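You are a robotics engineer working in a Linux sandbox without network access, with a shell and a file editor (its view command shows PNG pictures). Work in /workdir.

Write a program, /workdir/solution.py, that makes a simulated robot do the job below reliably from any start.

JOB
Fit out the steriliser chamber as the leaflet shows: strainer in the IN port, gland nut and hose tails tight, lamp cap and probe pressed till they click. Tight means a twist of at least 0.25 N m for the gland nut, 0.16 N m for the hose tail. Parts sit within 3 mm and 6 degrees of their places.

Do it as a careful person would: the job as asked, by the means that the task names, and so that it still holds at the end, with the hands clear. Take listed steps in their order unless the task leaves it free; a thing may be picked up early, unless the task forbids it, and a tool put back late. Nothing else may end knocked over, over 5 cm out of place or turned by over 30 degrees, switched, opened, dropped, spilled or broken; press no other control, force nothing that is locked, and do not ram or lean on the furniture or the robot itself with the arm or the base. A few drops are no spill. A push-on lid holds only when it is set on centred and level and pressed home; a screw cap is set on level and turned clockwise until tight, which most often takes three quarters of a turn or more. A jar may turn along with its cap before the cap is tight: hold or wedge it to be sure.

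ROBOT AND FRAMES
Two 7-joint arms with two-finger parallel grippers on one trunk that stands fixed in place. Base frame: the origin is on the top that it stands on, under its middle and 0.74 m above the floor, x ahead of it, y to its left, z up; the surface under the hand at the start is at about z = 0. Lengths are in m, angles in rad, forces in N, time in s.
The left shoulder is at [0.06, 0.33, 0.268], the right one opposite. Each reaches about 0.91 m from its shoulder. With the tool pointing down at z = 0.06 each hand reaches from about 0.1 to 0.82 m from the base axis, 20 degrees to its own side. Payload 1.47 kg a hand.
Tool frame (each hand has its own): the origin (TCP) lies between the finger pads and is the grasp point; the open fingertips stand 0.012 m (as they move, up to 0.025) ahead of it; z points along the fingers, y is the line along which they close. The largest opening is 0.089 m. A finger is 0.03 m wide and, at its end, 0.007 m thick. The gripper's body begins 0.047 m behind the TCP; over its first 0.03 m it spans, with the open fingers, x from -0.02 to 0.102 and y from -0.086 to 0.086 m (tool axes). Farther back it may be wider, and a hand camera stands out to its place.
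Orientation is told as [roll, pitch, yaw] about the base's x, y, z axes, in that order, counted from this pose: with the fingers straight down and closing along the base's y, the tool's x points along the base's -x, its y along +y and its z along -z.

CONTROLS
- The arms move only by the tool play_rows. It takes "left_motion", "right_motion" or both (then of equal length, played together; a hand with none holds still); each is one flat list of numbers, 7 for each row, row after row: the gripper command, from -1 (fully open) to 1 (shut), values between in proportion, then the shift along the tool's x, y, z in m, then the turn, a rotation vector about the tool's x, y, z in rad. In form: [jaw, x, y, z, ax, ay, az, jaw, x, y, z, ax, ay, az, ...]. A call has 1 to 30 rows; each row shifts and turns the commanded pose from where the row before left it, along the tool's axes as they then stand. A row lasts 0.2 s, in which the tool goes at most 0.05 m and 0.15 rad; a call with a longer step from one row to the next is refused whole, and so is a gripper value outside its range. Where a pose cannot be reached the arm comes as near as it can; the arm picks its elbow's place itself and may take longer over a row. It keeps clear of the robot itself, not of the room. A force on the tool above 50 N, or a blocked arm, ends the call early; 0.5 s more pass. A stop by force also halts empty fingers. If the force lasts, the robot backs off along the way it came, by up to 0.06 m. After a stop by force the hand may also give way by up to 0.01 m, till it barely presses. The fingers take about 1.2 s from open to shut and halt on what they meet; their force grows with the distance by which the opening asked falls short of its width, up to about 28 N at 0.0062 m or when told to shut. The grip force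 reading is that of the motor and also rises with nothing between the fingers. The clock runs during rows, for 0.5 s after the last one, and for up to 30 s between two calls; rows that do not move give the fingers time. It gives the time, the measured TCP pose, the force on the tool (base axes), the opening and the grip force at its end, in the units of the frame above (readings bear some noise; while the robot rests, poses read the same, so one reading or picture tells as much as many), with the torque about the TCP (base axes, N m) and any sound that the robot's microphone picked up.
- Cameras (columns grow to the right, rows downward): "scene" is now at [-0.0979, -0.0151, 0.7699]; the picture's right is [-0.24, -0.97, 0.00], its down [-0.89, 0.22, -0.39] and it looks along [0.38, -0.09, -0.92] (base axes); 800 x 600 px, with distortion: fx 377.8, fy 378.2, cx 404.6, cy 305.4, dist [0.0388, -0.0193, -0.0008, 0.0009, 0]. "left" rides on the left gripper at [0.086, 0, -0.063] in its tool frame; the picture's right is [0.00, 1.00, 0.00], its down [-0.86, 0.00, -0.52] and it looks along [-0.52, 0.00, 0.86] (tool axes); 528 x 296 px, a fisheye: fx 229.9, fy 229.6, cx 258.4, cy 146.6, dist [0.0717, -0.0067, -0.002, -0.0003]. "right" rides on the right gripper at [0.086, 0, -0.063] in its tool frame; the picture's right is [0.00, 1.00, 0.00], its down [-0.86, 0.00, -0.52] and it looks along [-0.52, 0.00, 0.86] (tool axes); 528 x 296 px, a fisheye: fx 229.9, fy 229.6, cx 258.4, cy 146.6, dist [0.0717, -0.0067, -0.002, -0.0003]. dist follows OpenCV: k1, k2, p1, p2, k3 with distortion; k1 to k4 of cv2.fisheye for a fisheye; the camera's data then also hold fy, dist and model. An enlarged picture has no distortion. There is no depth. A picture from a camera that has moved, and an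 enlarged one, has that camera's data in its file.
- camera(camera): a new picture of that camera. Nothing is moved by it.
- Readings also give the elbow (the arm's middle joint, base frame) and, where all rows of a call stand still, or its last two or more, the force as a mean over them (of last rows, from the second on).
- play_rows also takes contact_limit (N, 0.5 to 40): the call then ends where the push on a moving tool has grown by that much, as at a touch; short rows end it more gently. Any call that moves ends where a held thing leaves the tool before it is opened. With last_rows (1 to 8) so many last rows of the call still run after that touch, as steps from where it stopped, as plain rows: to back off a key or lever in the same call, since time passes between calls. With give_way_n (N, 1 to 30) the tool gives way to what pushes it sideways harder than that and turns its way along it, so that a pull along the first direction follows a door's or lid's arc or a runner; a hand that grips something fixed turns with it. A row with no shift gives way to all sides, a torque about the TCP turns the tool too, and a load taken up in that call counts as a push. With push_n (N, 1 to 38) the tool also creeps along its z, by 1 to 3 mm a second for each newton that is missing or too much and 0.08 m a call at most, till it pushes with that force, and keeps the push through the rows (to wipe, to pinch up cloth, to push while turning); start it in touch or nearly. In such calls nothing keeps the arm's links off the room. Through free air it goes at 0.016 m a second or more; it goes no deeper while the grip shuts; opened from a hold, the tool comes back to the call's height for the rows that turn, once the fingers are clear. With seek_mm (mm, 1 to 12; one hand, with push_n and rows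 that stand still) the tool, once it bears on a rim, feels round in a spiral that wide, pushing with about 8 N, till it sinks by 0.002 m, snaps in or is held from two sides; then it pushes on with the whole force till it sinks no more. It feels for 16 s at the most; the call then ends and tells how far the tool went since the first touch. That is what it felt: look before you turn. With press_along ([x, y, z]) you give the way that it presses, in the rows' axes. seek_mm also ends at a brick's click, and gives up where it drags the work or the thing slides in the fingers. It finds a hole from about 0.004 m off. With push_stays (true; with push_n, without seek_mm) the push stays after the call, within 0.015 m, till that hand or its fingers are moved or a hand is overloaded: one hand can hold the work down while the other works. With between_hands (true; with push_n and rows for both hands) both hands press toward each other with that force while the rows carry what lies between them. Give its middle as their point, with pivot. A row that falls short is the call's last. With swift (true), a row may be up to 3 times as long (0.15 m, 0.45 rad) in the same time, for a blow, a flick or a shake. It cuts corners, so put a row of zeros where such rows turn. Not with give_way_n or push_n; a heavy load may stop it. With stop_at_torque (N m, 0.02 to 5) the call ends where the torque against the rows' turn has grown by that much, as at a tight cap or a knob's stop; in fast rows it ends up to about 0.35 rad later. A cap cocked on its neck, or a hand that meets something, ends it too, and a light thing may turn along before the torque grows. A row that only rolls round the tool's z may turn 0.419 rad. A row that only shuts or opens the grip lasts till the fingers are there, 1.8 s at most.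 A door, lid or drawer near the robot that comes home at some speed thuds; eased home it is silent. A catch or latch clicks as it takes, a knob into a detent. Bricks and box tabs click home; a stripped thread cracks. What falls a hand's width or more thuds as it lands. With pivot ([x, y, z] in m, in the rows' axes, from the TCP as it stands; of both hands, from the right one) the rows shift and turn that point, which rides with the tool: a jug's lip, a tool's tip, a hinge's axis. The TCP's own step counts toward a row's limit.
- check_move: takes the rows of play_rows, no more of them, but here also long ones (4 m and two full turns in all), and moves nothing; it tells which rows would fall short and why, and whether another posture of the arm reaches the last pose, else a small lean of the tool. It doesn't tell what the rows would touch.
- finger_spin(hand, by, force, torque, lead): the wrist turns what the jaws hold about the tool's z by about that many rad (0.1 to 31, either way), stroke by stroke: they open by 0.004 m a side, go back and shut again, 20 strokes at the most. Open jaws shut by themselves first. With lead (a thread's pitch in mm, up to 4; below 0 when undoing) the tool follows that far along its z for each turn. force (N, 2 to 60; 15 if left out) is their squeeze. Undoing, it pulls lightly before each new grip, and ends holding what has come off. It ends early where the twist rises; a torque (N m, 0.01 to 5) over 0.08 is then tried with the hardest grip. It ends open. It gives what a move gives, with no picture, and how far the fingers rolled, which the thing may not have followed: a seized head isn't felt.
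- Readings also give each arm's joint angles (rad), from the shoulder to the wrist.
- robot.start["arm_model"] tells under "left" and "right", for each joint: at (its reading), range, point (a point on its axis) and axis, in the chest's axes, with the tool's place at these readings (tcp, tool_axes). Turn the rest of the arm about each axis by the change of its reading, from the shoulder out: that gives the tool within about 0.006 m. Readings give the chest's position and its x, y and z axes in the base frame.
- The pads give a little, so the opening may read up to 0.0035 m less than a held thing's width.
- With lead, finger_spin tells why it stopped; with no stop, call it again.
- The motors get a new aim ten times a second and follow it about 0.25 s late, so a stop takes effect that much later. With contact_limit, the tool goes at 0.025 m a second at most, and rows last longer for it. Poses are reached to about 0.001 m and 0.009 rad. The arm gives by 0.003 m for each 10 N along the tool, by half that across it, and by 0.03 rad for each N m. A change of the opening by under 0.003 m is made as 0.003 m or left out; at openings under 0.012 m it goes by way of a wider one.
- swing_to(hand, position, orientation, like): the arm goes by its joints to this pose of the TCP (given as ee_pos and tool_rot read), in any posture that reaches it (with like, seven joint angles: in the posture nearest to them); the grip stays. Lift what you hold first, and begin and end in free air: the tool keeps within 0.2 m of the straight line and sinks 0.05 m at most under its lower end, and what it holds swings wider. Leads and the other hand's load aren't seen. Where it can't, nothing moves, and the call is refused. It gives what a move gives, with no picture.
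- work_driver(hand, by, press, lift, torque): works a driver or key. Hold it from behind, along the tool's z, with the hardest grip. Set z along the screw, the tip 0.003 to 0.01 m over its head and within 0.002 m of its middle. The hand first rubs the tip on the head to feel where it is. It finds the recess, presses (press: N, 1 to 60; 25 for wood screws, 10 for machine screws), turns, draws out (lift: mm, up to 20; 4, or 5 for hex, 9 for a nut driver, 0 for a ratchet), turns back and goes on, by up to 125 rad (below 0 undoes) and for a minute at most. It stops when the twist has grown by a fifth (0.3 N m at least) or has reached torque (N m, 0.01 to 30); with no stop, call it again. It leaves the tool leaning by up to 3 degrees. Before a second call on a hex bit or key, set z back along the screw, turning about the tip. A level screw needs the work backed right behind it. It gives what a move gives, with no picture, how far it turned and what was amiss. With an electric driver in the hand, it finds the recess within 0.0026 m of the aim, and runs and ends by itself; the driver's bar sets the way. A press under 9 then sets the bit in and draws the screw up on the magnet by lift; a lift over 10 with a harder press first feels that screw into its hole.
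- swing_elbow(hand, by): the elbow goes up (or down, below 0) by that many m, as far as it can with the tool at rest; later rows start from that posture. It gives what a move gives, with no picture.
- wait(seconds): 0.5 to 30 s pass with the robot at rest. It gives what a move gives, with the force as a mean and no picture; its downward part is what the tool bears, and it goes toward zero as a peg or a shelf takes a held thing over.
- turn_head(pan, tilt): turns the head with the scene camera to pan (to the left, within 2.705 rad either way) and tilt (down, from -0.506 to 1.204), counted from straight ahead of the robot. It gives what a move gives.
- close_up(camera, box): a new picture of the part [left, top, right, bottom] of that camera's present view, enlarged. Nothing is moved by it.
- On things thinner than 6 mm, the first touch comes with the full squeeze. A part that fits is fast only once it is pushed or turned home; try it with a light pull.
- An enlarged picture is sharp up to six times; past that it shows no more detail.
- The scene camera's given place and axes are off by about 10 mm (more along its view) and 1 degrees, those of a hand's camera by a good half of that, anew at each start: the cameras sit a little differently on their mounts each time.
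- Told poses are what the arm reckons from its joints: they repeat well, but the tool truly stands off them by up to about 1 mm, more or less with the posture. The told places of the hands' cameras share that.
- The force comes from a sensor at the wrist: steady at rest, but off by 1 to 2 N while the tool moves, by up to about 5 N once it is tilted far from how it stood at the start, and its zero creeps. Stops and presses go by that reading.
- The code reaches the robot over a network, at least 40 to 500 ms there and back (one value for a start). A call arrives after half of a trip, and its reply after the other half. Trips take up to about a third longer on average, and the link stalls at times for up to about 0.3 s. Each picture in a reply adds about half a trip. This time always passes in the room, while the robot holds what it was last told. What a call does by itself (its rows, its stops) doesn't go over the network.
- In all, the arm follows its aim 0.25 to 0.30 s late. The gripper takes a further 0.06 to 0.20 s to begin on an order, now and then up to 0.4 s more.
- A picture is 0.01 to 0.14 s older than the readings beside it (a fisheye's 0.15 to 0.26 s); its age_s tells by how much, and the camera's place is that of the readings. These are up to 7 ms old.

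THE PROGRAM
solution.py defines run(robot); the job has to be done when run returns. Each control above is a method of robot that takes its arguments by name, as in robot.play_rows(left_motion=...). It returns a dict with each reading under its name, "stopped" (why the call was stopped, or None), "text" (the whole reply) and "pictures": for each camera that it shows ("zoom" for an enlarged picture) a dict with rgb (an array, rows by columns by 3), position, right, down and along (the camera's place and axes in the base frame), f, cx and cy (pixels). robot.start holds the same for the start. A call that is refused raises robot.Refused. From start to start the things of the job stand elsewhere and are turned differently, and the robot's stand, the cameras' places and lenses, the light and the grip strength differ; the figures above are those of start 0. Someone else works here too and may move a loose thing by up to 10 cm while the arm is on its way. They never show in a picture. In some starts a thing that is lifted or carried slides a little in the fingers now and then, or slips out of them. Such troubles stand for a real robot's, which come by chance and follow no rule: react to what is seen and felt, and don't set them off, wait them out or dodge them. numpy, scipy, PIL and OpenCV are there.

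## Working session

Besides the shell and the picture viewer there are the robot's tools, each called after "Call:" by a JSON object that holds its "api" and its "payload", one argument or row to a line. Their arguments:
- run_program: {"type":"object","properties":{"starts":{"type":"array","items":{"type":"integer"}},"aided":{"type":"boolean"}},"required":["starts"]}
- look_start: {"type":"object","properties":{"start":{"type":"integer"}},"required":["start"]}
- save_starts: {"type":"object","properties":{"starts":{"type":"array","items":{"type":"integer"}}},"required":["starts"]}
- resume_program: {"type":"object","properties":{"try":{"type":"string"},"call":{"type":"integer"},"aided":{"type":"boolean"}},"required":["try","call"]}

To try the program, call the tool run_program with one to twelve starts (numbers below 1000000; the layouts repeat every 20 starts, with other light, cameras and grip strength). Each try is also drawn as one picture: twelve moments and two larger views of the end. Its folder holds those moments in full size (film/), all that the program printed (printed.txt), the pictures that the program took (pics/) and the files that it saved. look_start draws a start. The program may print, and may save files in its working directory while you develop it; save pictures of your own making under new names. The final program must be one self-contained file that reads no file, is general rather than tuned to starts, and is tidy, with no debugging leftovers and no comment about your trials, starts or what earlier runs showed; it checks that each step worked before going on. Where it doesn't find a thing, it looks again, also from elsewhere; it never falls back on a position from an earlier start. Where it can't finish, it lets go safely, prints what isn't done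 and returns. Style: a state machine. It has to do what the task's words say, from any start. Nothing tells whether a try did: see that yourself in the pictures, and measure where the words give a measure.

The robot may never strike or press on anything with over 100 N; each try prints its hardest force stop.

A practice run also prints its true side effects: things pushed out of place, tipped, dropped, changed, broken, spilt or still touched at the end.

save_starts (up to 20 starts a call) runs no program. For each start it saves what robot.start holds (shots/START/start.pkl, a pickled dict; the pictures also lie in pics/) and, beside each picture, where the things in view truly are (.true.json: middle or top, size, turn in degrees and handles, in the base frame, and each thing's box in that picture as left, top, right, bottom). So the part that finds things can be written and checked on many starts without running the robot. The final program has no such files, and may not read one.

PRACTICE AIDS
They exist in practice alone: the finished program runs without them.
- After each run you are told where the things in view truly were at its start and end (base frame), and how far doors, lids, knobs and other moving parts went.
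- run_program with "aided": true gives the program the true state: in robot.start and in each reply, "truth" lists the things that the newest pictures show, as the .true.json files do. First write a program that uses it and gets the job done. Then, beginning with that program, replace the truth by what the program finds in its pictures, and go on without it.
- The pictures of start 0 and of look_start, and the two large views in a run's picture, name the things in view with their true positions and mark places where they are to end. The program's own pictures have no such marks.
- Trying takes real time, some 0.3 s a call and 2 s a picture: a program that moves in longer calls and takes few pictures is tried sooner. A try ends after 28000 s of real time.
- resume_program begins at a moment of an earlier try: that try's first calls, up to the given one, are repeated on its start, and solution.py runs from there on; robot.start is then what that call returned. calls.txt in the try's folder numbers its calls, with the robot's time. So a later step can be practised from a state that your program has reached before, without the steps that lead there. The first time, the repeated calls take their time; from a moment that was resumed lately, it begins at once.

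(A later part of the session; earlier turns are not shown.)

```bash
cd /workdir; cat src/l_job.py; cat dev/harness.py
```

```text
# ---------------------------------------------------------------- the job

class State(enum.Enum):
    LOOK_ROUND = enum.auto()
    CALIBRATE = enum.auto()
    FIND_PARTS = enum.auto()
    CHOOSE = enum.auto()
    TAKE = enum.auto()
    SET_DOWN = enum.auto()
    INSERT = enum.auto()
    SCREW = enum.auto()
    PRESS = enum.auto()
    CHECK = enum.auto()
    RECOVER = enum.auto()
    LEAVE = enum.auto()
    DONE = enum.auto()


class Job:
    """The state machine: each state is the method of that name, and returns the next state."""

    PATIENCE = 14       # setbacks and new plans for one step of the leaflet

    def __init__(self, robot):
        self.rig = Rig(robot)
        self.world = World(self.rig)
        self.planner = Planner(self.world)
        self.eyes = Eyes(self.world, self.planner)
        self.scout = Scout(self.world, self.eyes)
        self.hands = Hands(self.world, self.planner, self.eyes)
        self.calibrated = False
        self.crowded = None     # parts to be moved away before the chamber is built up beside them
        self.plan = None        # how the part in work is to be moved
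        self.moving = None      # that part
        self.arm = None         # the arm that did the latest work
        self.place = None       # where the part of this step went in, once it is in the chamber
        self.finished = False   # whether it has since been tightened or has clicked
        self.tries = 0

    @property
    def index(self):
        return next((i for i, part in enumerate(self.world.parts) if not part.fitted), None)

    @property
    def step(self):
        return STEPS[self.index]

    @property
    def part(self):
        return self.world.parts[self.index]

    def run(self, state=State.LOOK_ROUND):
        while state is not State.DONE:
            try:
                state = getattr(self, state.name.lower())()
            except (Setback, self.rig.robot.Refused) as setback:
                print(f"{state.name}: {setback}")
                self.learn_from(state, setback)
                self.tries += 1
                state = State.RECOVER
            if self.tries > self.PATIENCE and state is not State.DONE:
                state = State.LEAVE

    def learn_from(self, state, setback):
        """Makes the planner shy of the pose at which something went wrong."""
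        reach = {State.TAKE: "take", State.SET_DOWN: "put", State.INSERT: "put"}.get(state)
        if reach:
            cost = 20 if isinstance(setback, Unreachable) else 0.7
            self.planner.shunned.append((self.plan.arm, getattr(self.plan, reach).tool, cost))
        elif state in (State.SCREW, State.PRESS) and isinstance(setback, Unreachable):
            self.arm = self.rig.other(self.arm)

    def look_round(self):
        self.scout.look_round()
        return State.CALIBRATE

    def calibrate(self):
        for arm in self.rig.arms:
            self.eyes.calibrate(arm)
            self.world.park(arm)
        self.scout.calibrate()
        self.calibrated = True
        return State.FIND_PARTS

    def find_parts(self):
        if not self.scout.find_parts(self.part):
            self.tries += 4
            raise Setback(f"the {self.part.kind.name} is not to be found")
        return State.CHOOSE

    def choose(self):
        if self.index is None:
            return State.LEAVE
        if self.part.frame is None:
            return State.FIND_PARTS
        if self.crowded is None:
            self.crowded = [part for part in self.world.parts[self.index + 1:]
                            if part.frame is not None and not part.in_block and self.planner.hemmed_in(part)]
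        self.plan = None
        while self.crowded and not self.plan:
            self.moving = self.crowded.pop()
            self.plan = self.moving.frame is not None and self.planner.plan(self.moving)
        if not self.plan:
            self.moving, self.plan = self.part, self.planner.plan(self.part, self.step)
        if not self.plan:
            self.tries += 2
            self.planner.shunned.clear()
            raise Setback(f"there is no way to take the {self.part.kind.name}")
        self.arm = self.plan.arm
        return State.TAKE

    def take(self):
        if not self.hands.approach(self.moving, self.plan):
            self.tries += 1
            return State.CHOOSE
        self.hands.take(self.moving, self.plan)
        return State.INSERT if self.plan.target.fits else State.SET_DOWN

    def set_down(self):
        self.hands.carry(self.arm, self.plan.put)
        self.hands.set_down(self.arm, self.plan.put)
        self.tries += self.moving.moves > 2
        return State.CHOOSE

    def insert(self):
        clicks = self.rig.clicks
        self.hands.carry(self.arm, self.plan.put)
        self.place = self.hands.insert(self.arm, self.step, self.plan.target.frames[0, 2, 3])
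        self.finished = self.step.press and self.rig.clicks > clicks
        if self.step.torque:
            return State.SCREW
        self.hands.let_go(self.arm)
        return State.CHECK

    def screw(self):
        if not self.arm.part:
            self.hands.grip_in_place(self.arm, self.part)
        self.hands.screw(self.arm, self.step, self.part, self.place)
        self.finished = True
        return State.CHECK

    def press(self):
        clicks = self.rig.clicks
        (self.hands.ease_on if self.step.kind is SEAL else self.hands.press)(self.arm, self.step, self.part)
        self.finished = self.rig.clicks > clicks
        self.tries += 1
        return State.CHECK

    def check(self):
        step, part = self.step, self.part
        self.world.park(self.rig.other(self.arm))
        part.frame = self.eyes.inspect_round(self.arm, step)
        if part.frame is None:
            self.place = None
            self.world.dropped.add(part.kind)
            raise Setback(f"the {part.kind.name} is not in its place")
        if step.torque and not self.finished:
            return State.SCREW
        if not self.finished and (part.frame[2, 3] > step.home + 0.0025 or attitude(part.frame)[0] > 0.1):
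            return State.PRESS
        part.fitted, part.frame = True, seat_of(step, self.world.chamber)
        self.place, self.finished, self.tries = None, False, 0
        return State.CHOOSE

    def recover(self):
        self.free_the_hands()
        if not self.calibrated:
            return State.LOOK_ROUND
        return State.FIND_PARTS if self.place is None else State.CHECK

    def free_the_hands(self):
        """Leaves what is held where it is safe, and draws the fingers up and away."""
        for arm in self.rig.arms:
            if arm.part and not arm.holding:
                self.world.dropped.add(arm.part.kind)
                arm.part.frame = arm.part = None
            if arm.part and self.place is None:
                self.hands.put_back(arm, self.plan)
            if arm.part:
                self.hands.let_go(arm)
            if arm.tool[2, 3] < 0.2:
                arm.grip(max(arm.opening, arm.width + 0.008))
                feel_to(arm, shifted(arm.aim, UP * 0.06), 10, 0.005)

    def leave(self):
        for action in (self.free_the_hands, self.scout.clear_the_view):
            try:
                action()
            except (Setback, self.rig.robot.Refused) as setback:
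                print(f"LEAVE: {setback}")
        undone = [step.name for step, part in zip(STEPS, self.world.parts) if not part.fitted]
        print("Not done: " + "; ".join(undone) if undone else "The chamber is fitted out.")
        return State.DONE


def run(robot):
    Job(robot).run()


# ================================================================ DEV HARNESS
import os, sys, time, pickle, builtins, traceback, json as _json
np.set_printoptions(precision=4, suppress=True, linewidth=200)
exec(open('/workdir/dev/truthw.py').read(), globals())
_log = open('log.txt', 'w'); _pics = open('pics.pkl', 'wb')
D = dict(n=0, pic=0, truth=[], tag='', t0=time.time())
def log(*a): builtins.print(*a, file=_log, flush=True)
def mm(v): return np.round(np.asarray(v) * 1e3, 1)
_call = Rig.call
def call(self, control, **k):
    try: r = _call(self, control, **k)
    except Exception as e:
        D['n'] += 1; log('  #', D['n'], control, 'REFUSED', e); raise
    D['n'] += 1
    if r.get('truth') and control in ('camera', 'close_up'): D['truth'] = r['truth']
    h = k.get('hand') or ('left' if 'left_motion' in k else 'right' if 'right_motion' in k else None)
    extra = [l for l in r['text'].split('\n') if not l.startswith(('left_', 'right_', 'chest', 'head', 'time'))]
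    extra = ' | '.join(extra).replace("; the commanded pose now lies on the row's line, as far along as the tool got", '').replace('the force on the tool changed by as much as was asked', 'TOUCH')
    opts = {a: b for a, b in k.items() if not a.endswith('motion') and a not in ('hand', 'position', 'orientation', 'like')}
    if h and control != 'check_move':
        rows = np.reshape(k.get(h + '_motion', []), (-1, 7))
        log('  #', D['n'], r.get('time'), control[:5], h[0], (len(rows), mm(rows[:, 1:4].sum(0)).tolist(), rows[:, 4:].sum(0).round(2).tolist()) if len(rows) else '', opts or '',
            'p', mm(r[h + '_ee_pos']).tolist(), r[h + '_tool_rot'], 'F', r[h + '_contact_force'], 'T', r[h + '_wrist_torque'], 'w', r[h + '_grip_width'], r[h + '_finger_force'], extra)
    elif control not in ('wait', 'close_up', 'camera'): log('  #', D['n'], control, opts or '', extra[:200])
    if control in ('camera', 'close_up'):
        p = dict(next(iter(r['pictures'].values()))); p['jpg'] = cv2.imencode('.png', p.pop('rgb'))[1]
        arm = {a.hand: a for a in self.arms}.get(k['camera'])
        w = D.get('world')
        p.update(cam=k['camera'], tag=D['tag'] + ':' + '>'.join(f.name for f in traceback.extract_stack()[-6:-2] if f.name not in('look','picture','wrapped')), truth=r.get('truth'), n=D['n'],
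                 state={a: b for a, b in self.readings.items() if a not in ('pictures', 'text', 'truth', 'arm_model')},
                 correction=(arm or self).calibration.correction, white=(arm or self).calibration.white, chamber=arm and arm.chamber, hold=arm and arm.part and arm.hold, held=arm and arm.part and arm.part.kind.name,
                 parts=w and [(q.kind.name, q.frame, q.fitted) for q in w.parts], block=w and w.block)
        pickle.dump(p, _pics); _pics.flush(); log('  # pic', D['pic'], 'call', D['n'], p['tag']); D['pic'] += 1
    return r
Rig.call = call
def traced(cls, name, after=None):
    f = getattr(cls, name)
    def wrapped(*a, **k):
        t = time.process_time(); out = f(*a, **k)
        if after: after(out, *a, **k)
        return out
    setattr(cls, name, wrapped)
def true_of(part):
    c = [t for t in D['truth'] if t['name'] == part.kind.name]
    return min(c, key=lambda t: length(vec(*t['centre']) - part.middle)) if c else None
_rec = recognise
def recognise(*a):
    s = _rec(*a); D['last'] = s.score; return s
def tinfo(t): return t and (t['tilt'], t['foot_top_z'])
def _loc(out, eyes, arm, part, *a, **k):
    t = true_of(part)
    log('LOCATE', part.kind.name, out, round(D['last'], 2), mm(part.middle), 'err', t and mm(part.middle - t['centre']), tinfo(t), np.degrees(attitude(part.frame)).round())
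traced(Eyes, 'locate', _loc)
traced(Eyes, 'calibrate', lambda out, eyes, arm: log('CAL', arm.hand, round(out, 2), mm(arm.calibration.correction[:3, 3]), rotvec_of(arm.calibration.correction[:3, :3]), mm(arm.chamber[:3, 3]), round(yaw_of(arm.chamber), 4), arm.calibration.white.round(2)))
def _meas(out, eyes, arm, step):
    f = arm.tool @ arm.hold; t = true_of(Part(arm.part.kind, f))
    log('MEASURE', step.kind.name, round(D['share'], 2), 'mouth-nom', mm(out - apply(arm.chamber, vec(*step.place, step.entry)[None])[0]), 'foot-mouth', mm(f[:3, 3] - out), 'axis', f[:2, 2].round(3),
        'est-true', t and (mm(Part(arm.part.kind, f).middle - t['centre']), t['tilt']))
traced(Eyes, 'measure', _meas)
def _insp(out, eyes, arm, step):
    t = true_of(Part(step.kind, seat_of(step, arm.chamber)))
    log('INSPECT', step.kind.name, round(D['share'], 2), out is not None and (mm((out - seat_of(step, arm.chamber))[:3, 3]), np.degrees(attitude(out)).round()), 'true', t and (t['centre'], round(1e3 * (t['centre'][2] - step.kind.height / 2 - step.home), 1), t['tilt']))
traced(Eyes, 'inspect', _insp)
traced(Hands, 'screw', lambda *a: log('SCREWED', a[3].name, np.round(D['turned'], 2)))
traced(Hands, 'press', lambda *a: log('PRESSED', a[3].name, mm(D['pressed'][0]), D['pressed'][1]))
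traced(Hands, 'ease_on', lambda *a: log('EASED', mm(D['pressed'][0])))
traced(Hands, 'insert', lambda out, h, arm, step, deep: log('INSERTED', step.name, mm((arm.tool @ arm.hold)[:3, 3] - out * [1, 1, 0])))
traced(Planner, 'plan', lambda p, planner, part, step=None: log('PLAN', part.kind.name, *((p.arm.hand, 'tilt', round(math.atan2(p.grasp[2, 0], -p.grasp[2, 2]), 2), 'cost', round(p.cost, 1), 'fits', p.target.fits, 'take', mm(p.take.tool[:3, 3]), 'put', mm(p.put.tool[:3, 3])) if p else ['NONE'])))
_assign = Scout.assign
def assign(sightings, parts):
    c = _assign(sightings, parts); D['chosen'] = c
    log('ASSIGN', ' '.join(f"{p.kind.name.split()[-1]}:" + (f"{c[p].score:.2f}@{c[p].middle[0]*1e3:.0f},{c[p].middle[1]*1e3:.0f}" if p in c else '--') for p in parts)); return c
Scout.assign = staticmethod(assign)
traced(Scout, 'find_boxes', lambda o, s, v: log('BOXES', s.world.block is not None and (mm(s.world.block[:2, 3]), round(math.degrees(yaw_of(s.world.block)))), [mm(b.frame[:2, 3]) for b in s.world.scenery], 'leaflet', mm(s.world.leaflet[:2, 3]), 'chamber', mm(s.world.chamber[:2, 3])))
def print(*a): log('PRINT', *a); builtins.print(*a)
def _state(name):
    f = getattr(Job, name)
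    def wrapped(job):
        D['world'] = job.world; D['job'] = job; D['tag'] = name if job.index is None else job.part.kind.name.split()[-1]
        if name in ('choose', 'check', 'screw', 'press', 'insert', 'find_parts', 'take'): checkpoint(job, name)
        log('STATE', name, D['tag'], 'call', D['n'], 'time', job.rig.readings.get('time'), 'real', round(time.time() - D['t0']))
        return f(job)
    setattr(Job, name, wrapped)
for _s in State:
    if _s is not State.DONE: _state(_s.name.lower())
class _P(pickle.Pickler):
    def persistent_id(s, o):
        if o is D['job'].rig.robot: return 'robot'
        if isinstance(o, Kind): return 'k' + o.name
        if isinstance(o, type) and globals().get(o.__name__) is o: return 'c' + o.__name__
class _U(pickle.Unpickler):
    def persistent_load(s, i): return s.robot if i == 'robot' else KINDS[i[1:]] if i[0] == 'k' else globals()[i[1:]]
def checkpoint(job, name):
    rig = job.rig; keep = rig.readings, rig.overview, [a.lens for a in rig.arms]
    small = lambda p: p and {**p, 'rgb': np.broadcast_to(np.uint8(0), p['rgb'].shape).shape}
    rig.readings = {k: v for k, v in rig.readings.items() if k not in ('pictures', 'truth')}; rig.overview = small(rig.overview)
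    for a in rig.arms: a.lens = small(a.lens)
    with open(f'cp_{D["n"]}_{name}.pkl', 'wb') as f: _P(f).dump(job)
    rig.readings, rig.overview = keep[:2]
    for a, l in zip(rig.arms, keep[2]): a.lens = l
def restore(robot, path):
    u = _U(open(path, 'rb')); u.robot = robot; job = u.load(); D['n'] = int(path.split('cp_')[1].split('_')[0])
    for p in [job.rig.overview] + [a.lens for a in job.rig.arms]: p['rgb'] = np.zeros(p['rgb'], np.uint8)
    job.rig.settled = False; D['job'] = job; D['world'] = job.world
    return job
```

```bash
cd /workdir; cat src/d_models.py src/i_eyes.py
```

```text
# ---------------------------------------------------------------- the robot's and the job's things

FULL_OPENING = 0.0888
CAMERA_TILT = math.radians(31.1)
CAMERA_MOUNT = pose([0.086, 0, -0.063], about_y(-CAMERA_TILT) @ about_z(np.pi / 2))


def fingertip(opening):
    """How far the fingertips stand ahead of the TCP; they swing on 55 mm links."""
    return math.sqrt(0.055 ** 2 - (opening / 2 - 0.008935) ** 2) - 0.030039


def finger_solids(opening):
    """Pad, plate and rib of both fingers."""
    half, tip = 500 * opening + 0.1, 1000 * fingertip(opening) - 0.2
    return [box((-wide, wide), (side * (half + inner), side * (half + outer)), (tip - 50, tip - short))
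            for side in (-1, 1)
            for wide, inner, outer, short in ((14, 0, 1.8, 0.8), (15.2, 1.8, 7, 0), (11, 7, 12.7, 19))]


def hand_solids(opening):
    """Knuckles, body and wrist."""
    half, tip = 500 * opening, 1000 * fingertip(opening)
    wide = max(half + 44, 62)
    return [*(box((-15, 15), (side * (half + 3), side * (half + 32)), (tip - 60, tip - 37)) for side in (-1, 1)),
            box((-14, 14), (-wide, wide), (-72, -28)), box((-22, 22), (-52, 52), (-85, -47)),
            box((-37, 37), (-52, 52), (-155, -80)), box((-57, -33), (-22, 22), (-122, -82)),
            lathe([(-190, 40), (-155, 40)])]


CAMERA_SOLIDS = [box((74, 110), (-15, 15), (-104, -60)), box((35, 80), (-15, 15), (-130, -92))]
ARM_FOOT = [lathe([(0, 65), (12, 65)]), lathe([(12, 50), (150, 50)]), lathe([(150, 90), (330, 90)]),
            box((-115, -40), (-30, 30), (0, 60))]
MAST = [lathe([(0, 53), (52, 53)]), lathe([(52, 42), (85, 42)]), box((-95, 73), (-31, 31), (82, 102)),
        rod(vec(0, 0, 0.1), vec(-0.2, 0, 0.75), 0.027)]

NECK, IN_PORT, OUT_PORT, PROBE_PORT = (0, 0), (0, 0.080), (0, -0.080), (-0.058, 0)


def threaded_port(y, foot, top):
    return [lathe([(foot, 11.1), (top - 11.6, 11.1)], at=(0, y)),
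            lathe([(top - 11.6, 9.9), (top, 9.6)], [(top - 30, 6.7), (top - 0.7, 6.7), (top, 7.5)], at=(0, y))]


CHAMBER = [box((-85, 50), (-115, 115), (0, 9)), lathe([(9, 32.4), (13, 32.4)]), lathe([(13, 24.9), (93, 24.9)]),
           lathe([(93, 16.5), (105, 16.3)], [(60, 11.75), (103.9, 11.75), (105, 13)]),
           *threaded_port(80, 9, 56), *threaded_port(-80, 49, 90),
           lathe([(9, 8.9), (55, 8.9)], [(20, 3.6), (53.6, 3.6), (55, 5)], at=(-58, 0)),
           rod(vec(0, 0.02, 0.020), vec(0, 0.075, 0.020), 0.007), rod(vec(0, -0.02, 0.060), vec(0, -0.075, 0.060), 0.007),
           rod(vec(-0.02, 0, 0.0285), vec(-0.055, 0, 0.0285), 0.0035)]
LEAFLET = [Box(pose([-0.019, 0, 0.1315], about_y(0.52)), vec(0.002, 0.21, 0.1525))]
BLOCK = [box((-100, 100), (-28, 28), (0, 28))]
CARTON = [box((-75, 75), (-65, 65), (0, 115))]
LEVEL = np.pi / 2

# Colours are ranges of red against blue, of green against both, and of brightness, told from the chamber's white plate.
MAT = ((-0.5, -0.18), (-0.04, 0.03), (-2.0, -0.1))
BROWN = ((0.4, 0.75), (0.0, 0.1), (-1.4, -0.3))
CLEAR = ((-0.35, 0.4), (-0.03, 0.07), (-1.2, -0.3))
RED = ((0.7, 1.4), (-0.7, -0.42), (-2.0, -0.4))
BLUE = ((-1.45, -0.78), (-0.07, 0.08), (-2.0, -0.3))
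PURPLE = ((-0.25, 0.1), (-0.16, -0.08), (-1.0, -0.1))
BLACK = ((-0.05, 0.04), (-0.03, 0.02), (-2.4, -0.85))
GREEN = ((-0.45, -0.15), (0.14, 0.6), (-2.0, -0.5))
GREY = ((-0.15, -0.085), (-0.03, 0.0), (-1.5, -0.5))
YELLOW = ((0.75, 1.8), (0.27, 0.7), (-1.3, 0.0))


@dataclass(eq=False)
class Kind:
    """A kind of part. Its frame lies under its middle as it stands in the chamber, with z up."""
    name: str
    colour: tuple
    solids: list
    width: float        # across the place where it is gripped
    zone: tuple         # heights between which it may be gripped
    tip: float          # height of the fingertips in a grip from above
    leans: tuple        # angles from upright at which it can come to rest
    stands: bool = True
    squeeze: float = 0.007
    hole: float = 0.0   # how far from the middle of the block its hole lies

    @property
    def height(self):
        return max(solid.frame[2, 3] + solid.half[2] for solid in self.solids)

    @property
    def radius(self):
        return max(solid.half[0] for solid in self.solids)

    def core(self):
        """Points within its coloured body; a thin pin is bare metal."""
        return np.vstack([solid.frame[:3, 3] * 0.15 + solid.skin(0.005) * 0.85 for solid in self.solids if solid.half[0] > 0.003])

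    def lowest(self, frame):
        """The height of its lowest point at a pose."""
        heights, radii = np.vstack([solid.outside + [solid.frame[2, 3], 0] for solid in self.solids]).T
        return frame[2, 3] + (heights * frame[2, 2] - radii * length(frame[2, :2])).min()

    def middle(self, frame):
        return frame[..., :3, 3] + frame[..., :3, 2] * self.height / 2

    def resting(self, place, lean=0.0, bearing=0.0):
        """Its pose on a level surface, with its middle over the place and its top leaning toward the bearing."""
        bearing = bearing if math.sin(lean) > 0.1 else 0.0
        frame = pose(place, about_z(bearing) @ about_y(lean) @ about_z(np.pi)) @ pose(-UP * self.height / 2)
        return shifted(frame, UP * (place[2] - self.lowest(frame)))

    def rests(self, place, leans=None, bearings=None):
        """Its poses of rest over the place; by default all of them."""
        if bearings is None:
            bearings = np.linspace(0, 2 * np.pi, max(24, int(self.height / 0.003)), endpoint=False)
        return [self.resting(place, lean, bearing) for lean in leans or self.leans
                for bearing in (bearings if math.sin(lean) > 0.1 else [0])]

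    def settled(self, frame, floor=0.0):
        """The pose of rest that is nearest to the frame."""
        lean, bearing = attitude(frame)
        return self.resting([*self.middle(frame)[:2], floor], min(self.leans, key=lambda rest: abs(rest - lean)), bearing)


def attitude(frame):
    """How far the frame's z leans from upright, and toward which bearing."""
    return math.atan2(length(frame[:2, 2]), frame[2, 2]), math.atan2(frame[1, 2], frame[0, 2])


SLEEVE = Kind("quartz sleeve", CLEAR, [lathe([(0, 9.5), (2, 11), (100, 11)], [(100, 9)], opaque=False)],
              0.022, (0.08, 0.1), 0.0895, (0, LEVEL), stands=False, hole=0.075)
SEAL = Kind("sleeve seal", RED, [lathe([(0, 16.5), (8, 16.5)], [(0, 11.3), (7, 11.3), (8, 12.3)])],
            0.033, (0, 0.008), 0.002, (0,), squeeze=0.013)
NUT = Kind("gland nut", BLUE, [lathe([(0, 24.6), (20, 24.6), (22, 23.8)], [(0, 11.6), (21.3, 11.6), (22, 12.4)])],
           0.050, (0, 0.022), 0.004, (0, LEVEL, np.pi))
LAMP = Kind("purple lamp", PURPLE, [lathe([(0, 7.5), (119, 7.5)])], 0.015, (0.1, 0.119), 0.105, (0, LEVEL),
            stands=False, hole=0.020)
CAP = Kind("lamp cap", BLACK, [lathe([(0, 14), (27.5, 14), (31, 10)], [(0, 11.3), (12, 11.3)])], 0.028, (0.002, 0.027), 0.008, (0, LEVEL, np.pi))
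STRAINER = Kind("inlet strainer", GREEN, [lathe([(0, 5), (1, 6), (5, 6), (27, 6), (31, 6), (32, 5)])], 0.012, (0.018, 0.032), 0.021, (0, LEVEL))
TAIL = Kind("hose tail", GREY, [lathe([(0, 16), (19, 16)], [(0, 10.5), (12, 10.5)]), lathe([(19, 15.3), (23.5, 5.8)]),
                                lathe([(23.5, 6), (39.6, 6.35), (46, 5.4)], [(30, 4.45), (46, 4.45)])],
            0.032, (0, 0.019), 0.003, (0, LEVEL, 1.945))
PROBE = Kind("temperature probe", YELLOW, [lathe([(0, 2.5), (21, 2.5)]), lathe([(21, 9.5), (41, 9.5), (45, 7)])],
             0.019, (0.022, 0.043), 0.028, (LEVEL, 1.25, np.pi), stands=False)


@dataclass
class Step:
    """One step of the leaflet; the heights are those of the part's foot."""
    name: str
    kind: Kind
    place: tuple        # in the chamber's frame
    entry: float        # where it first meets the chamber
    inside: float       # below this it is past the rim
    deep: float         # how far the fingers take it
    home: float         # where it ends
    press: bool = False
    torque: float = 0.0
    pitch: float = 0.0


STEPS = [Step("quartz sleeve in the neck", SLEEVE, NECK, 0.105, 0.095, 0.018, 0.018),
         Step("seal over the sleeve", SEAL, NECK, 0.118, 0.118, 0.112, 0.105),
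         Step("gland nut tight", NUT, NECK, 0.118, 0.1045, 0.097, 0.097, torque=0.37, pitch=0.002),
         Step("lamp in the sleeve", LAMP, NECK, 0.119, 0.105, 0.022, 0.022),
         Step("lamp cap clicked on", CAP, NECK, 0.141, 0.132, 0.118, 0.118, press=True),
         Step("strainer in the IN port", STRAINER, IN_PORT, 0.056, 0.048, 0.0365, 0.034),
         Step("hose tail tight on IN", TAIL, IN_PORT, 0.066, 0.0545, 0.050, 0.050, torque=0.26, pitch=0.0015),
         Step("hose tail tight on OUT", TAIL, OUT_PORT, 0.090, 0.0885, 0.084, 0.084, torque=0.26, pitch=0.0015),
         Step("probe clicked in", PROBE, PROBE_PORT, 0.055, 0.051, 0.038, 0.034, press=True)]


def seat_of(step, chamber):
    return chamber @ pose([*step.place, step.home])


@dataclass(eq=False)
class Part:
    kind: Kind
    frame: np.ndarray = None
    fitted: bool = False
    moves: int = 0      # how often it was set down on the table

    @property
    def upright(self):
        return self.frame[2, 2] > 0.7

    @property
    def inverted(self):
        return self.frame[2, 2] < -0.7

    @property
    def in_block(self):
        return self.upright and self.kind.hole > 0

    @property
    def middle(self):
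        return self.kind.middle(self.frame)


# ---------------------------------------------------------------- looking closely

RECOGNISED, CERTAIN = 0.28, 0.45
# How the seal can rest on the sleeve: its middle aside of and above its place, and its lean.
SEAL_RESTS = ((0, 0, 0), (0, 0.003, 0), (0, 0.013, 0), (0.0005, 0.004, 0.22), (0.0015, 0.007, 0.4), (0.003, 0.008, 0.56))


@dataclass
class Sighting:
    score: float
    kind: Kind
    frame: np.ndarray
    close: bool = False

    @property
    def middle(self):
        return self.kind.middle(self.frame)


def axis_points(kind, frame):
    return apply(frame, np.outer([0, kind.height], UP))


def yaw_of(frame):
    return math.atan2(frame[1, 0], frame[0, 0])


def filled(view, kind, frames):
    """The share of the part that has its colour in the picture, at each of the poses."""
    return sample(view.likeness(kind.colour), view.project(apply(frames, kind.core))).mean(-1)


def standing_out(view, kind, frame):
    """By how much more the part's colour shows within its outline than just round it."""
    shape = view.covered(placed(kind.solids, frame))
    millimetres = 1000 * length(kind.middle(frame) - view.eye) / view.focal[0] * cv2.distanceTransform(1 - shape, cv2.DIST_L2, 3)
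    far = length(kind.middle(frame) - view.eye)
    free = view.covered([solid for solid in view.blockers if length(solid.frame[:3, 3] - view.eye) < far]) == 0
    inside, around = free & (shape > 0), free & (millimetres > 1.2) & (millimetres < 4)
    likeness = view.likeness(kind.colour)
    if inside.sum() <= 0.3 * shape.sum() or not around.any():
        return 0.0
    return likeness[inside].mean() - likeness[around].mean()


def resemblance(view, kind, frame):
    """How well the picture shows such a part at the pose, by its outline and its colour, from 0 to 1."""
    relative = inverse(view.frame) @ frame
    outline = Outline(view, kind.solids, relative, 0.001).agreement(relative[None], 0.0005)[0]
    return float(outline if kind is SLEEVE else outline * np.clip(standing_out(view, kind, frame) / 0.45, 0, 1))


def recognise(view, kind, frames, reach):
    """Fits a resting part to the picture, within reach of one of the poses."""
    def merit(trials):
        return 0.4 * filled(view, kind, trials) - unusual(trials[0])

    def unusual(frame):
        return 0.06 * (frame[2, 2] < -0.7)

    def fit(rough):
        middle = kind.middle(rough)

        def moved(values):
            return pose(middle + values[:3], about_z(values[3])) @ shifted(rough, -middle)
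        values, _ = refine([(view, kind.solids, lambda v: inverse(view.frame) @ moved(v))], np.zeros(4),
                           vec(0.005, 0.005, 0.0005, 0.15), [0.003, 0.002, 0.001, 0.0007], 0.001)
        return Sighting(resemblance(view, kind, moved(values)) - unusual(rough), kind, moved(values * [1, 1, 0, 1]))
    rough = sweep(view, kind.solids, frames, spread_over(reach, reach, 0, step=0.002), 0.002, 0.002, merit)
    return max(map(fit, rough[:4]), key=lambda sighting: sighting.score)


def white_of(view, chamber):
    """The tones in which a view shows the chamber's plate."""
    points = apply(chamber, spread_over(0.06, 0.105, 0, step=0.005) + vec(-0.0175, 0, 0.009))
    return np.median(view.at(view.tones(), points[view.behind(placed(CHAMBER[1:], chamber)).visible(points)]), 0)


class Eyes:
    def __init__(self, world, planner):
        self.world, self.planner = world, planner

    def vantage(self, arm, target, yaws, tilts, distance):
        """A pose from which the arm's camera looks at the target, or None."""
        cameras = np.array([tool_rotation(yaw, tilt) for yaw in yaws for tilt in tilts]) @ CAMERA_MOUNT[:3, :3]
        tools = pose(target - distance * cameras[:, :, 2], cameras) @ inverse(CAMERA_MOUNT)
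        return self.planner.best(arm, tools, max(arm.opening, arm.width), 0.0)

    def face(self, arm, target, yaws, tilts, distance):
        reach = self.vantage(arm, target, yaws, tilts, distance)
        if not reach:
            raise Unreachable(f"the {arm.hand} hand cannot get to where it should look from")
        self.world.travel(arm, reach.tool, reach.joints)

    def calibrate(self, arm):
        """Finds how the camera sits, from the fingers and the chamber seen from two sides."""
        spread = vec(0.03, 0.03, 0.2, 0.005, 0.005, 0.008, 0.01, 0.01, 0.01)
        prior = np.r_[self.world.chamber[:2, 3], yaw_of(self.world.chamber), np.zeros(6)]
        values, sightings, side = prior.copy(), [], arm.chain.side
        arm.calibration = Calibration()

        def see(view, solids, relative):
            view.frame = view.told @ nudge(values[3:])
            sightings.append((view, solids, relative))

        for yaws, tilts, distance, opening in ((vec(0, -0.25 * side), (0.4,), 0.28, 0.03),
                                               (side * vec(1.3, 1.6), (0, -0.2), 0.24, 0.01)):
            target, first = vec(*values[:2], 0.05), not sightings
            arm.grip(opening)
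            self.face(arm, target, yaws, tilts, distance)
            view, fingers = arm.look(target, 0.13), finger_solids(arm.width)
            close = arm.look(apply(arm.aim, UP[None] * 0.012), 0.04)
            close.blockers = close.blockers[len(fingers):]
            if first:
                shifts = spread_over(0.014, 0.014, 0.024, step=0.002) @ close.frame[:3, :3].T
                found = sweep(close, fingers, [close.tool], shifts, 0.002, 0.002)[0]
                values[3:6] = (close.tool - found)[:3, 3] @ close.frame[:3, :3]
            see(close, fingers, lambda v: inverse(CAMERA_MOUNT @ nudge(v[3:])))
            values, _ = refine(sightings, values, spread, [0.002, 0.001], prior=prior)
            see(view, CHAMBER, lambda v, told=view.told: inverse(told @ nudge(v[3:])) @ standing(v))
            if first:
                turned = [standing(prior[:3] + UP * yaw) for yaw in np.arange(-0.12, 0.13, 0.03)]
                found = sweep(view, CHAMBER, turned, spread_over(0.052, 0.052, 0, step=0.004), 0.004, 0.005)[0]
                values[:3] = *found[:2, 3], yaw_of(found)
            values, share = refine(sightings, values, spread, [0.005, 0.003, 0.002, 0.001, 0.0008], prior=prior)
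        if share < 0.35:
            raise Setback(f"the {arm.hand} camera does not show the chamber as expected")
        view.frame = view.told @ nudge(values[3:])
        arm.chamber = self.world.chamber = standing(values)
        arm.calibration = Calibration(nudge(values[3:]), white_of(view, arm.chamber))
        return share

    def locate(self, arm, part, reach=0.018):
        """Looks closely for a part near where it is thought to rest; notes its pose and tells if it is there."""
        kind, frame = part.kind, part.frame
        view = arm.look(axis_points(kind, frame), kind.radius + reach + 0.005).behind(self.world.things(part))
        lean, bearing = attitude(frame)
        place = vec(*part.middle[:2], kind.lowest(frame))
        sightings = [recognise(view, kind, kind.rests(place, [lean], bearing + np.arange(-4, 5) * 0.1), reach)]
        if sightings[0].score < CERTAIN and not part.in_block:
            sightings.append(recognise(view, kind, kind.rests(place), reach))
        best = max(sightings, key=lambda sighting: sighting.score)
        if best.score > RECOGNISED:
            part.frame = best.frame
        return best.score > RECOGNISED

    def built(self):
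        """The chamber's solids with the parts that are in it, in its own frame."""
        return CHAMBER + [solid for step, part in zip(STEPS, self.world.parts) if part.fitted
                          for solid in placed(part.kind.solids, seat_of(step, np.eye(4)))]

    def chamber_in(self, view, arm):
        """The chamber's pose as this very picture shows it."""
        to_camera = inverse(view.frame)
        shift, _ = refine([(view, self.built(), lambda v: to_camera @ shifted(arm.chamber, v))], np.zeros(3),
                          vec(0.002, 0.002, 0.0007), [0.003, 0.0015, 0.0008], 0.001)
        return shifted(arm.chamber, shift)

    def measure(self, arm, step):
        """With a part held over its place: notes how it lies in the hand, and returns where its way in begins."""
        kind, entry = arm.part.kind, vec(*step.place, step.entry)[None]
        points = np.vstack([axis_points(kind, arm.aim @ arm.hold), apply(arm.chamber, entry) - UP * 0.02])
        view = arm.look(points, kind.radius + 0.012)
        arm.hold = self.hold_in(view.behind(placed(self.built(), arm.chamber)), arm)
        view = view.behind(placed(kind.solids, view.tool @ arm.hold))
        chamber = self.chamber_in(view, arm)
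        mouth = apply(chamber, entry)[0]
        return mouth + self.sleeve_lean(view, chamber) if kind is SEAL else mouth

    @staticmethod
    def hold_in(view, arm):
        """The held part's pose in the tool frame; between the pads it may have slid and tipped."""
        kind, to_camera = arm.part.kind, inverse(view.frame) @ view.tool
        pads, middle = pose(UP * (fingertip(kind.width) - 0.006)), pose(UP * kind.height / 2)
        squash = np.diag([1, arm.width / kind.width + 0.01 if kind is SEAL else 1, 1, 1])

        def moved(values, hold):
            return pads @ nudge(values) @ inverse(pads) @ hold

        def fit(hold):
            def seen(values):
                """The size is left free, as it tells the distance too poorly."""
                return to_camera @ moved(values, hold) @ middle @ np.diag([*[1 + values[6]] * 3, 1]) @ inverse(middle) @ squash
            values, share = refine([(view, kind.solids, seen)], np.zeros(7), vec(0.001, 0.0003, 0.0012, 0.005, 0.04, 0.005, 0.03),
                                   [0.003, 0.002, 0.0012, 0.0008], 0.001)
            return share, moved(values, hold)
        share, hold = fit(arm.hold)
        if share < 0.45:
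            tipped = [view.tool @ moved(np.eye(6)[4] * tip, arm.hold) for tip in np.arange(-8, 9) * 0.04]
            slides = spread_over(0.006, 0, 0.009, step=0.001) @ view.tool[:3, :3].T
            rough = sweep(view, kind.solids, tipped @ squash, slides, 0.001, 0.001,
                          lambda _: -length(slides * [25, 25, 10]))[0] @ inverse(squash)
            slid_share, slid = fit(inverse(view.tool) @ rough)
            if slid_share > share + 0.08:
                share, hold = slid_share, slid
        D['share'] = share
        return hold

    @staticmethod
    def sleeve_lean(view, chamber):
        """How far the top of the sleeve, which stands loosely in the neck, is off the neck's axis."""
        seat, view = seat_of(STEPS[0], chamber), view.behind(placed(CHAMBER, chamber))
        shift, _ = refine([(view, SLEEVE.solids, lambda v: inverse(view.frame) @ shifted(seat, v))], np.zeros(3),
                          vec(0.001, 0.001, 0.0002), [0.002, 0.001, 0.0006], 0.0007)
        return shift * [1, 1, 0]

    def inspect_round(self, arm, step):
        """Draws the hand up and inspects the step's part, from other sides too if it is not seen at first."""
        top = seat_of(step, arm.chamber)[:3, 3] + UP * step.kind.height
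        if length(arm.aim[:3, 3] - top) < 0.1:
            arm.move(shifted(arm.aim, UP * max(top[2] + 0.055 - arm.aim[2, 3], 0)), step=0.012)
            if (frame := self.inspect(arm, step)) is not None:
                return frame
        for yaws in (vec(-0.4, 0, 0.4), arm.chain.side * vec(1.2, 1.6, 2.0)):
            self.face(arm, top, yaws, (0.2,), 0.24)
            if (frame := self.inspect(arm, step)) is not None:
                return frame
        return None

    def inspect(self, arm, step):
        """The pose of the step's part in the chamber, or None if it is not seen there."""
        kind, seat = step.kind, seat_of(step, arm.chamber)
        view = arm.look(apply(seat, UP[None] * max(kind.height - 0.015, 0)), kind.radius + 0.03)
        chamber = self.chamber_in(view.behind(placed(kind.solids, seat)), arm)
        view, seat = view.behind(placed(self.built(), chamber)), seat_of(step, chamber)
        if kind is SEAL:
            frames = [shifted(seat, UP * 0.004) @ pose(np.zeros(3), about_z(bearing)) @ pose([aside, 0, above], about_y(lean))
                      @ pose(UP * -0.004) for aside, above, lean in SEAL_RESTS for bearing in (SPINS if lean else [0])]
            shifts, spread = spread_over(0.001, 0.001, 0.001, step=0.001), vec(0.001, 0.001, 0.002, 0.1, 0.1, 0.001)
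        else:
            frames, shifts = [seat], np.outer(np.arange(-0.002, step.entry - step.home + 0.004, 0.001)[:30], UP)
            spread = vec(0.0005, 0.0005, 0.002, 0.01, 0.01, 0.001)
        rough = sweep(view, kind.solids, frames, shifts, 0.0015, 0.001)[0]
        values, share = refine([(view, kind.solids, lambda v: inverse(view.frame) @ rough @ nudge(v))], np.zeros(6), spread,
                               [0.002, 0.0012, 0.0008], 0.001)
        D['share'] = share
        return rough @ nudge(values) if share > 0.25 else None
```

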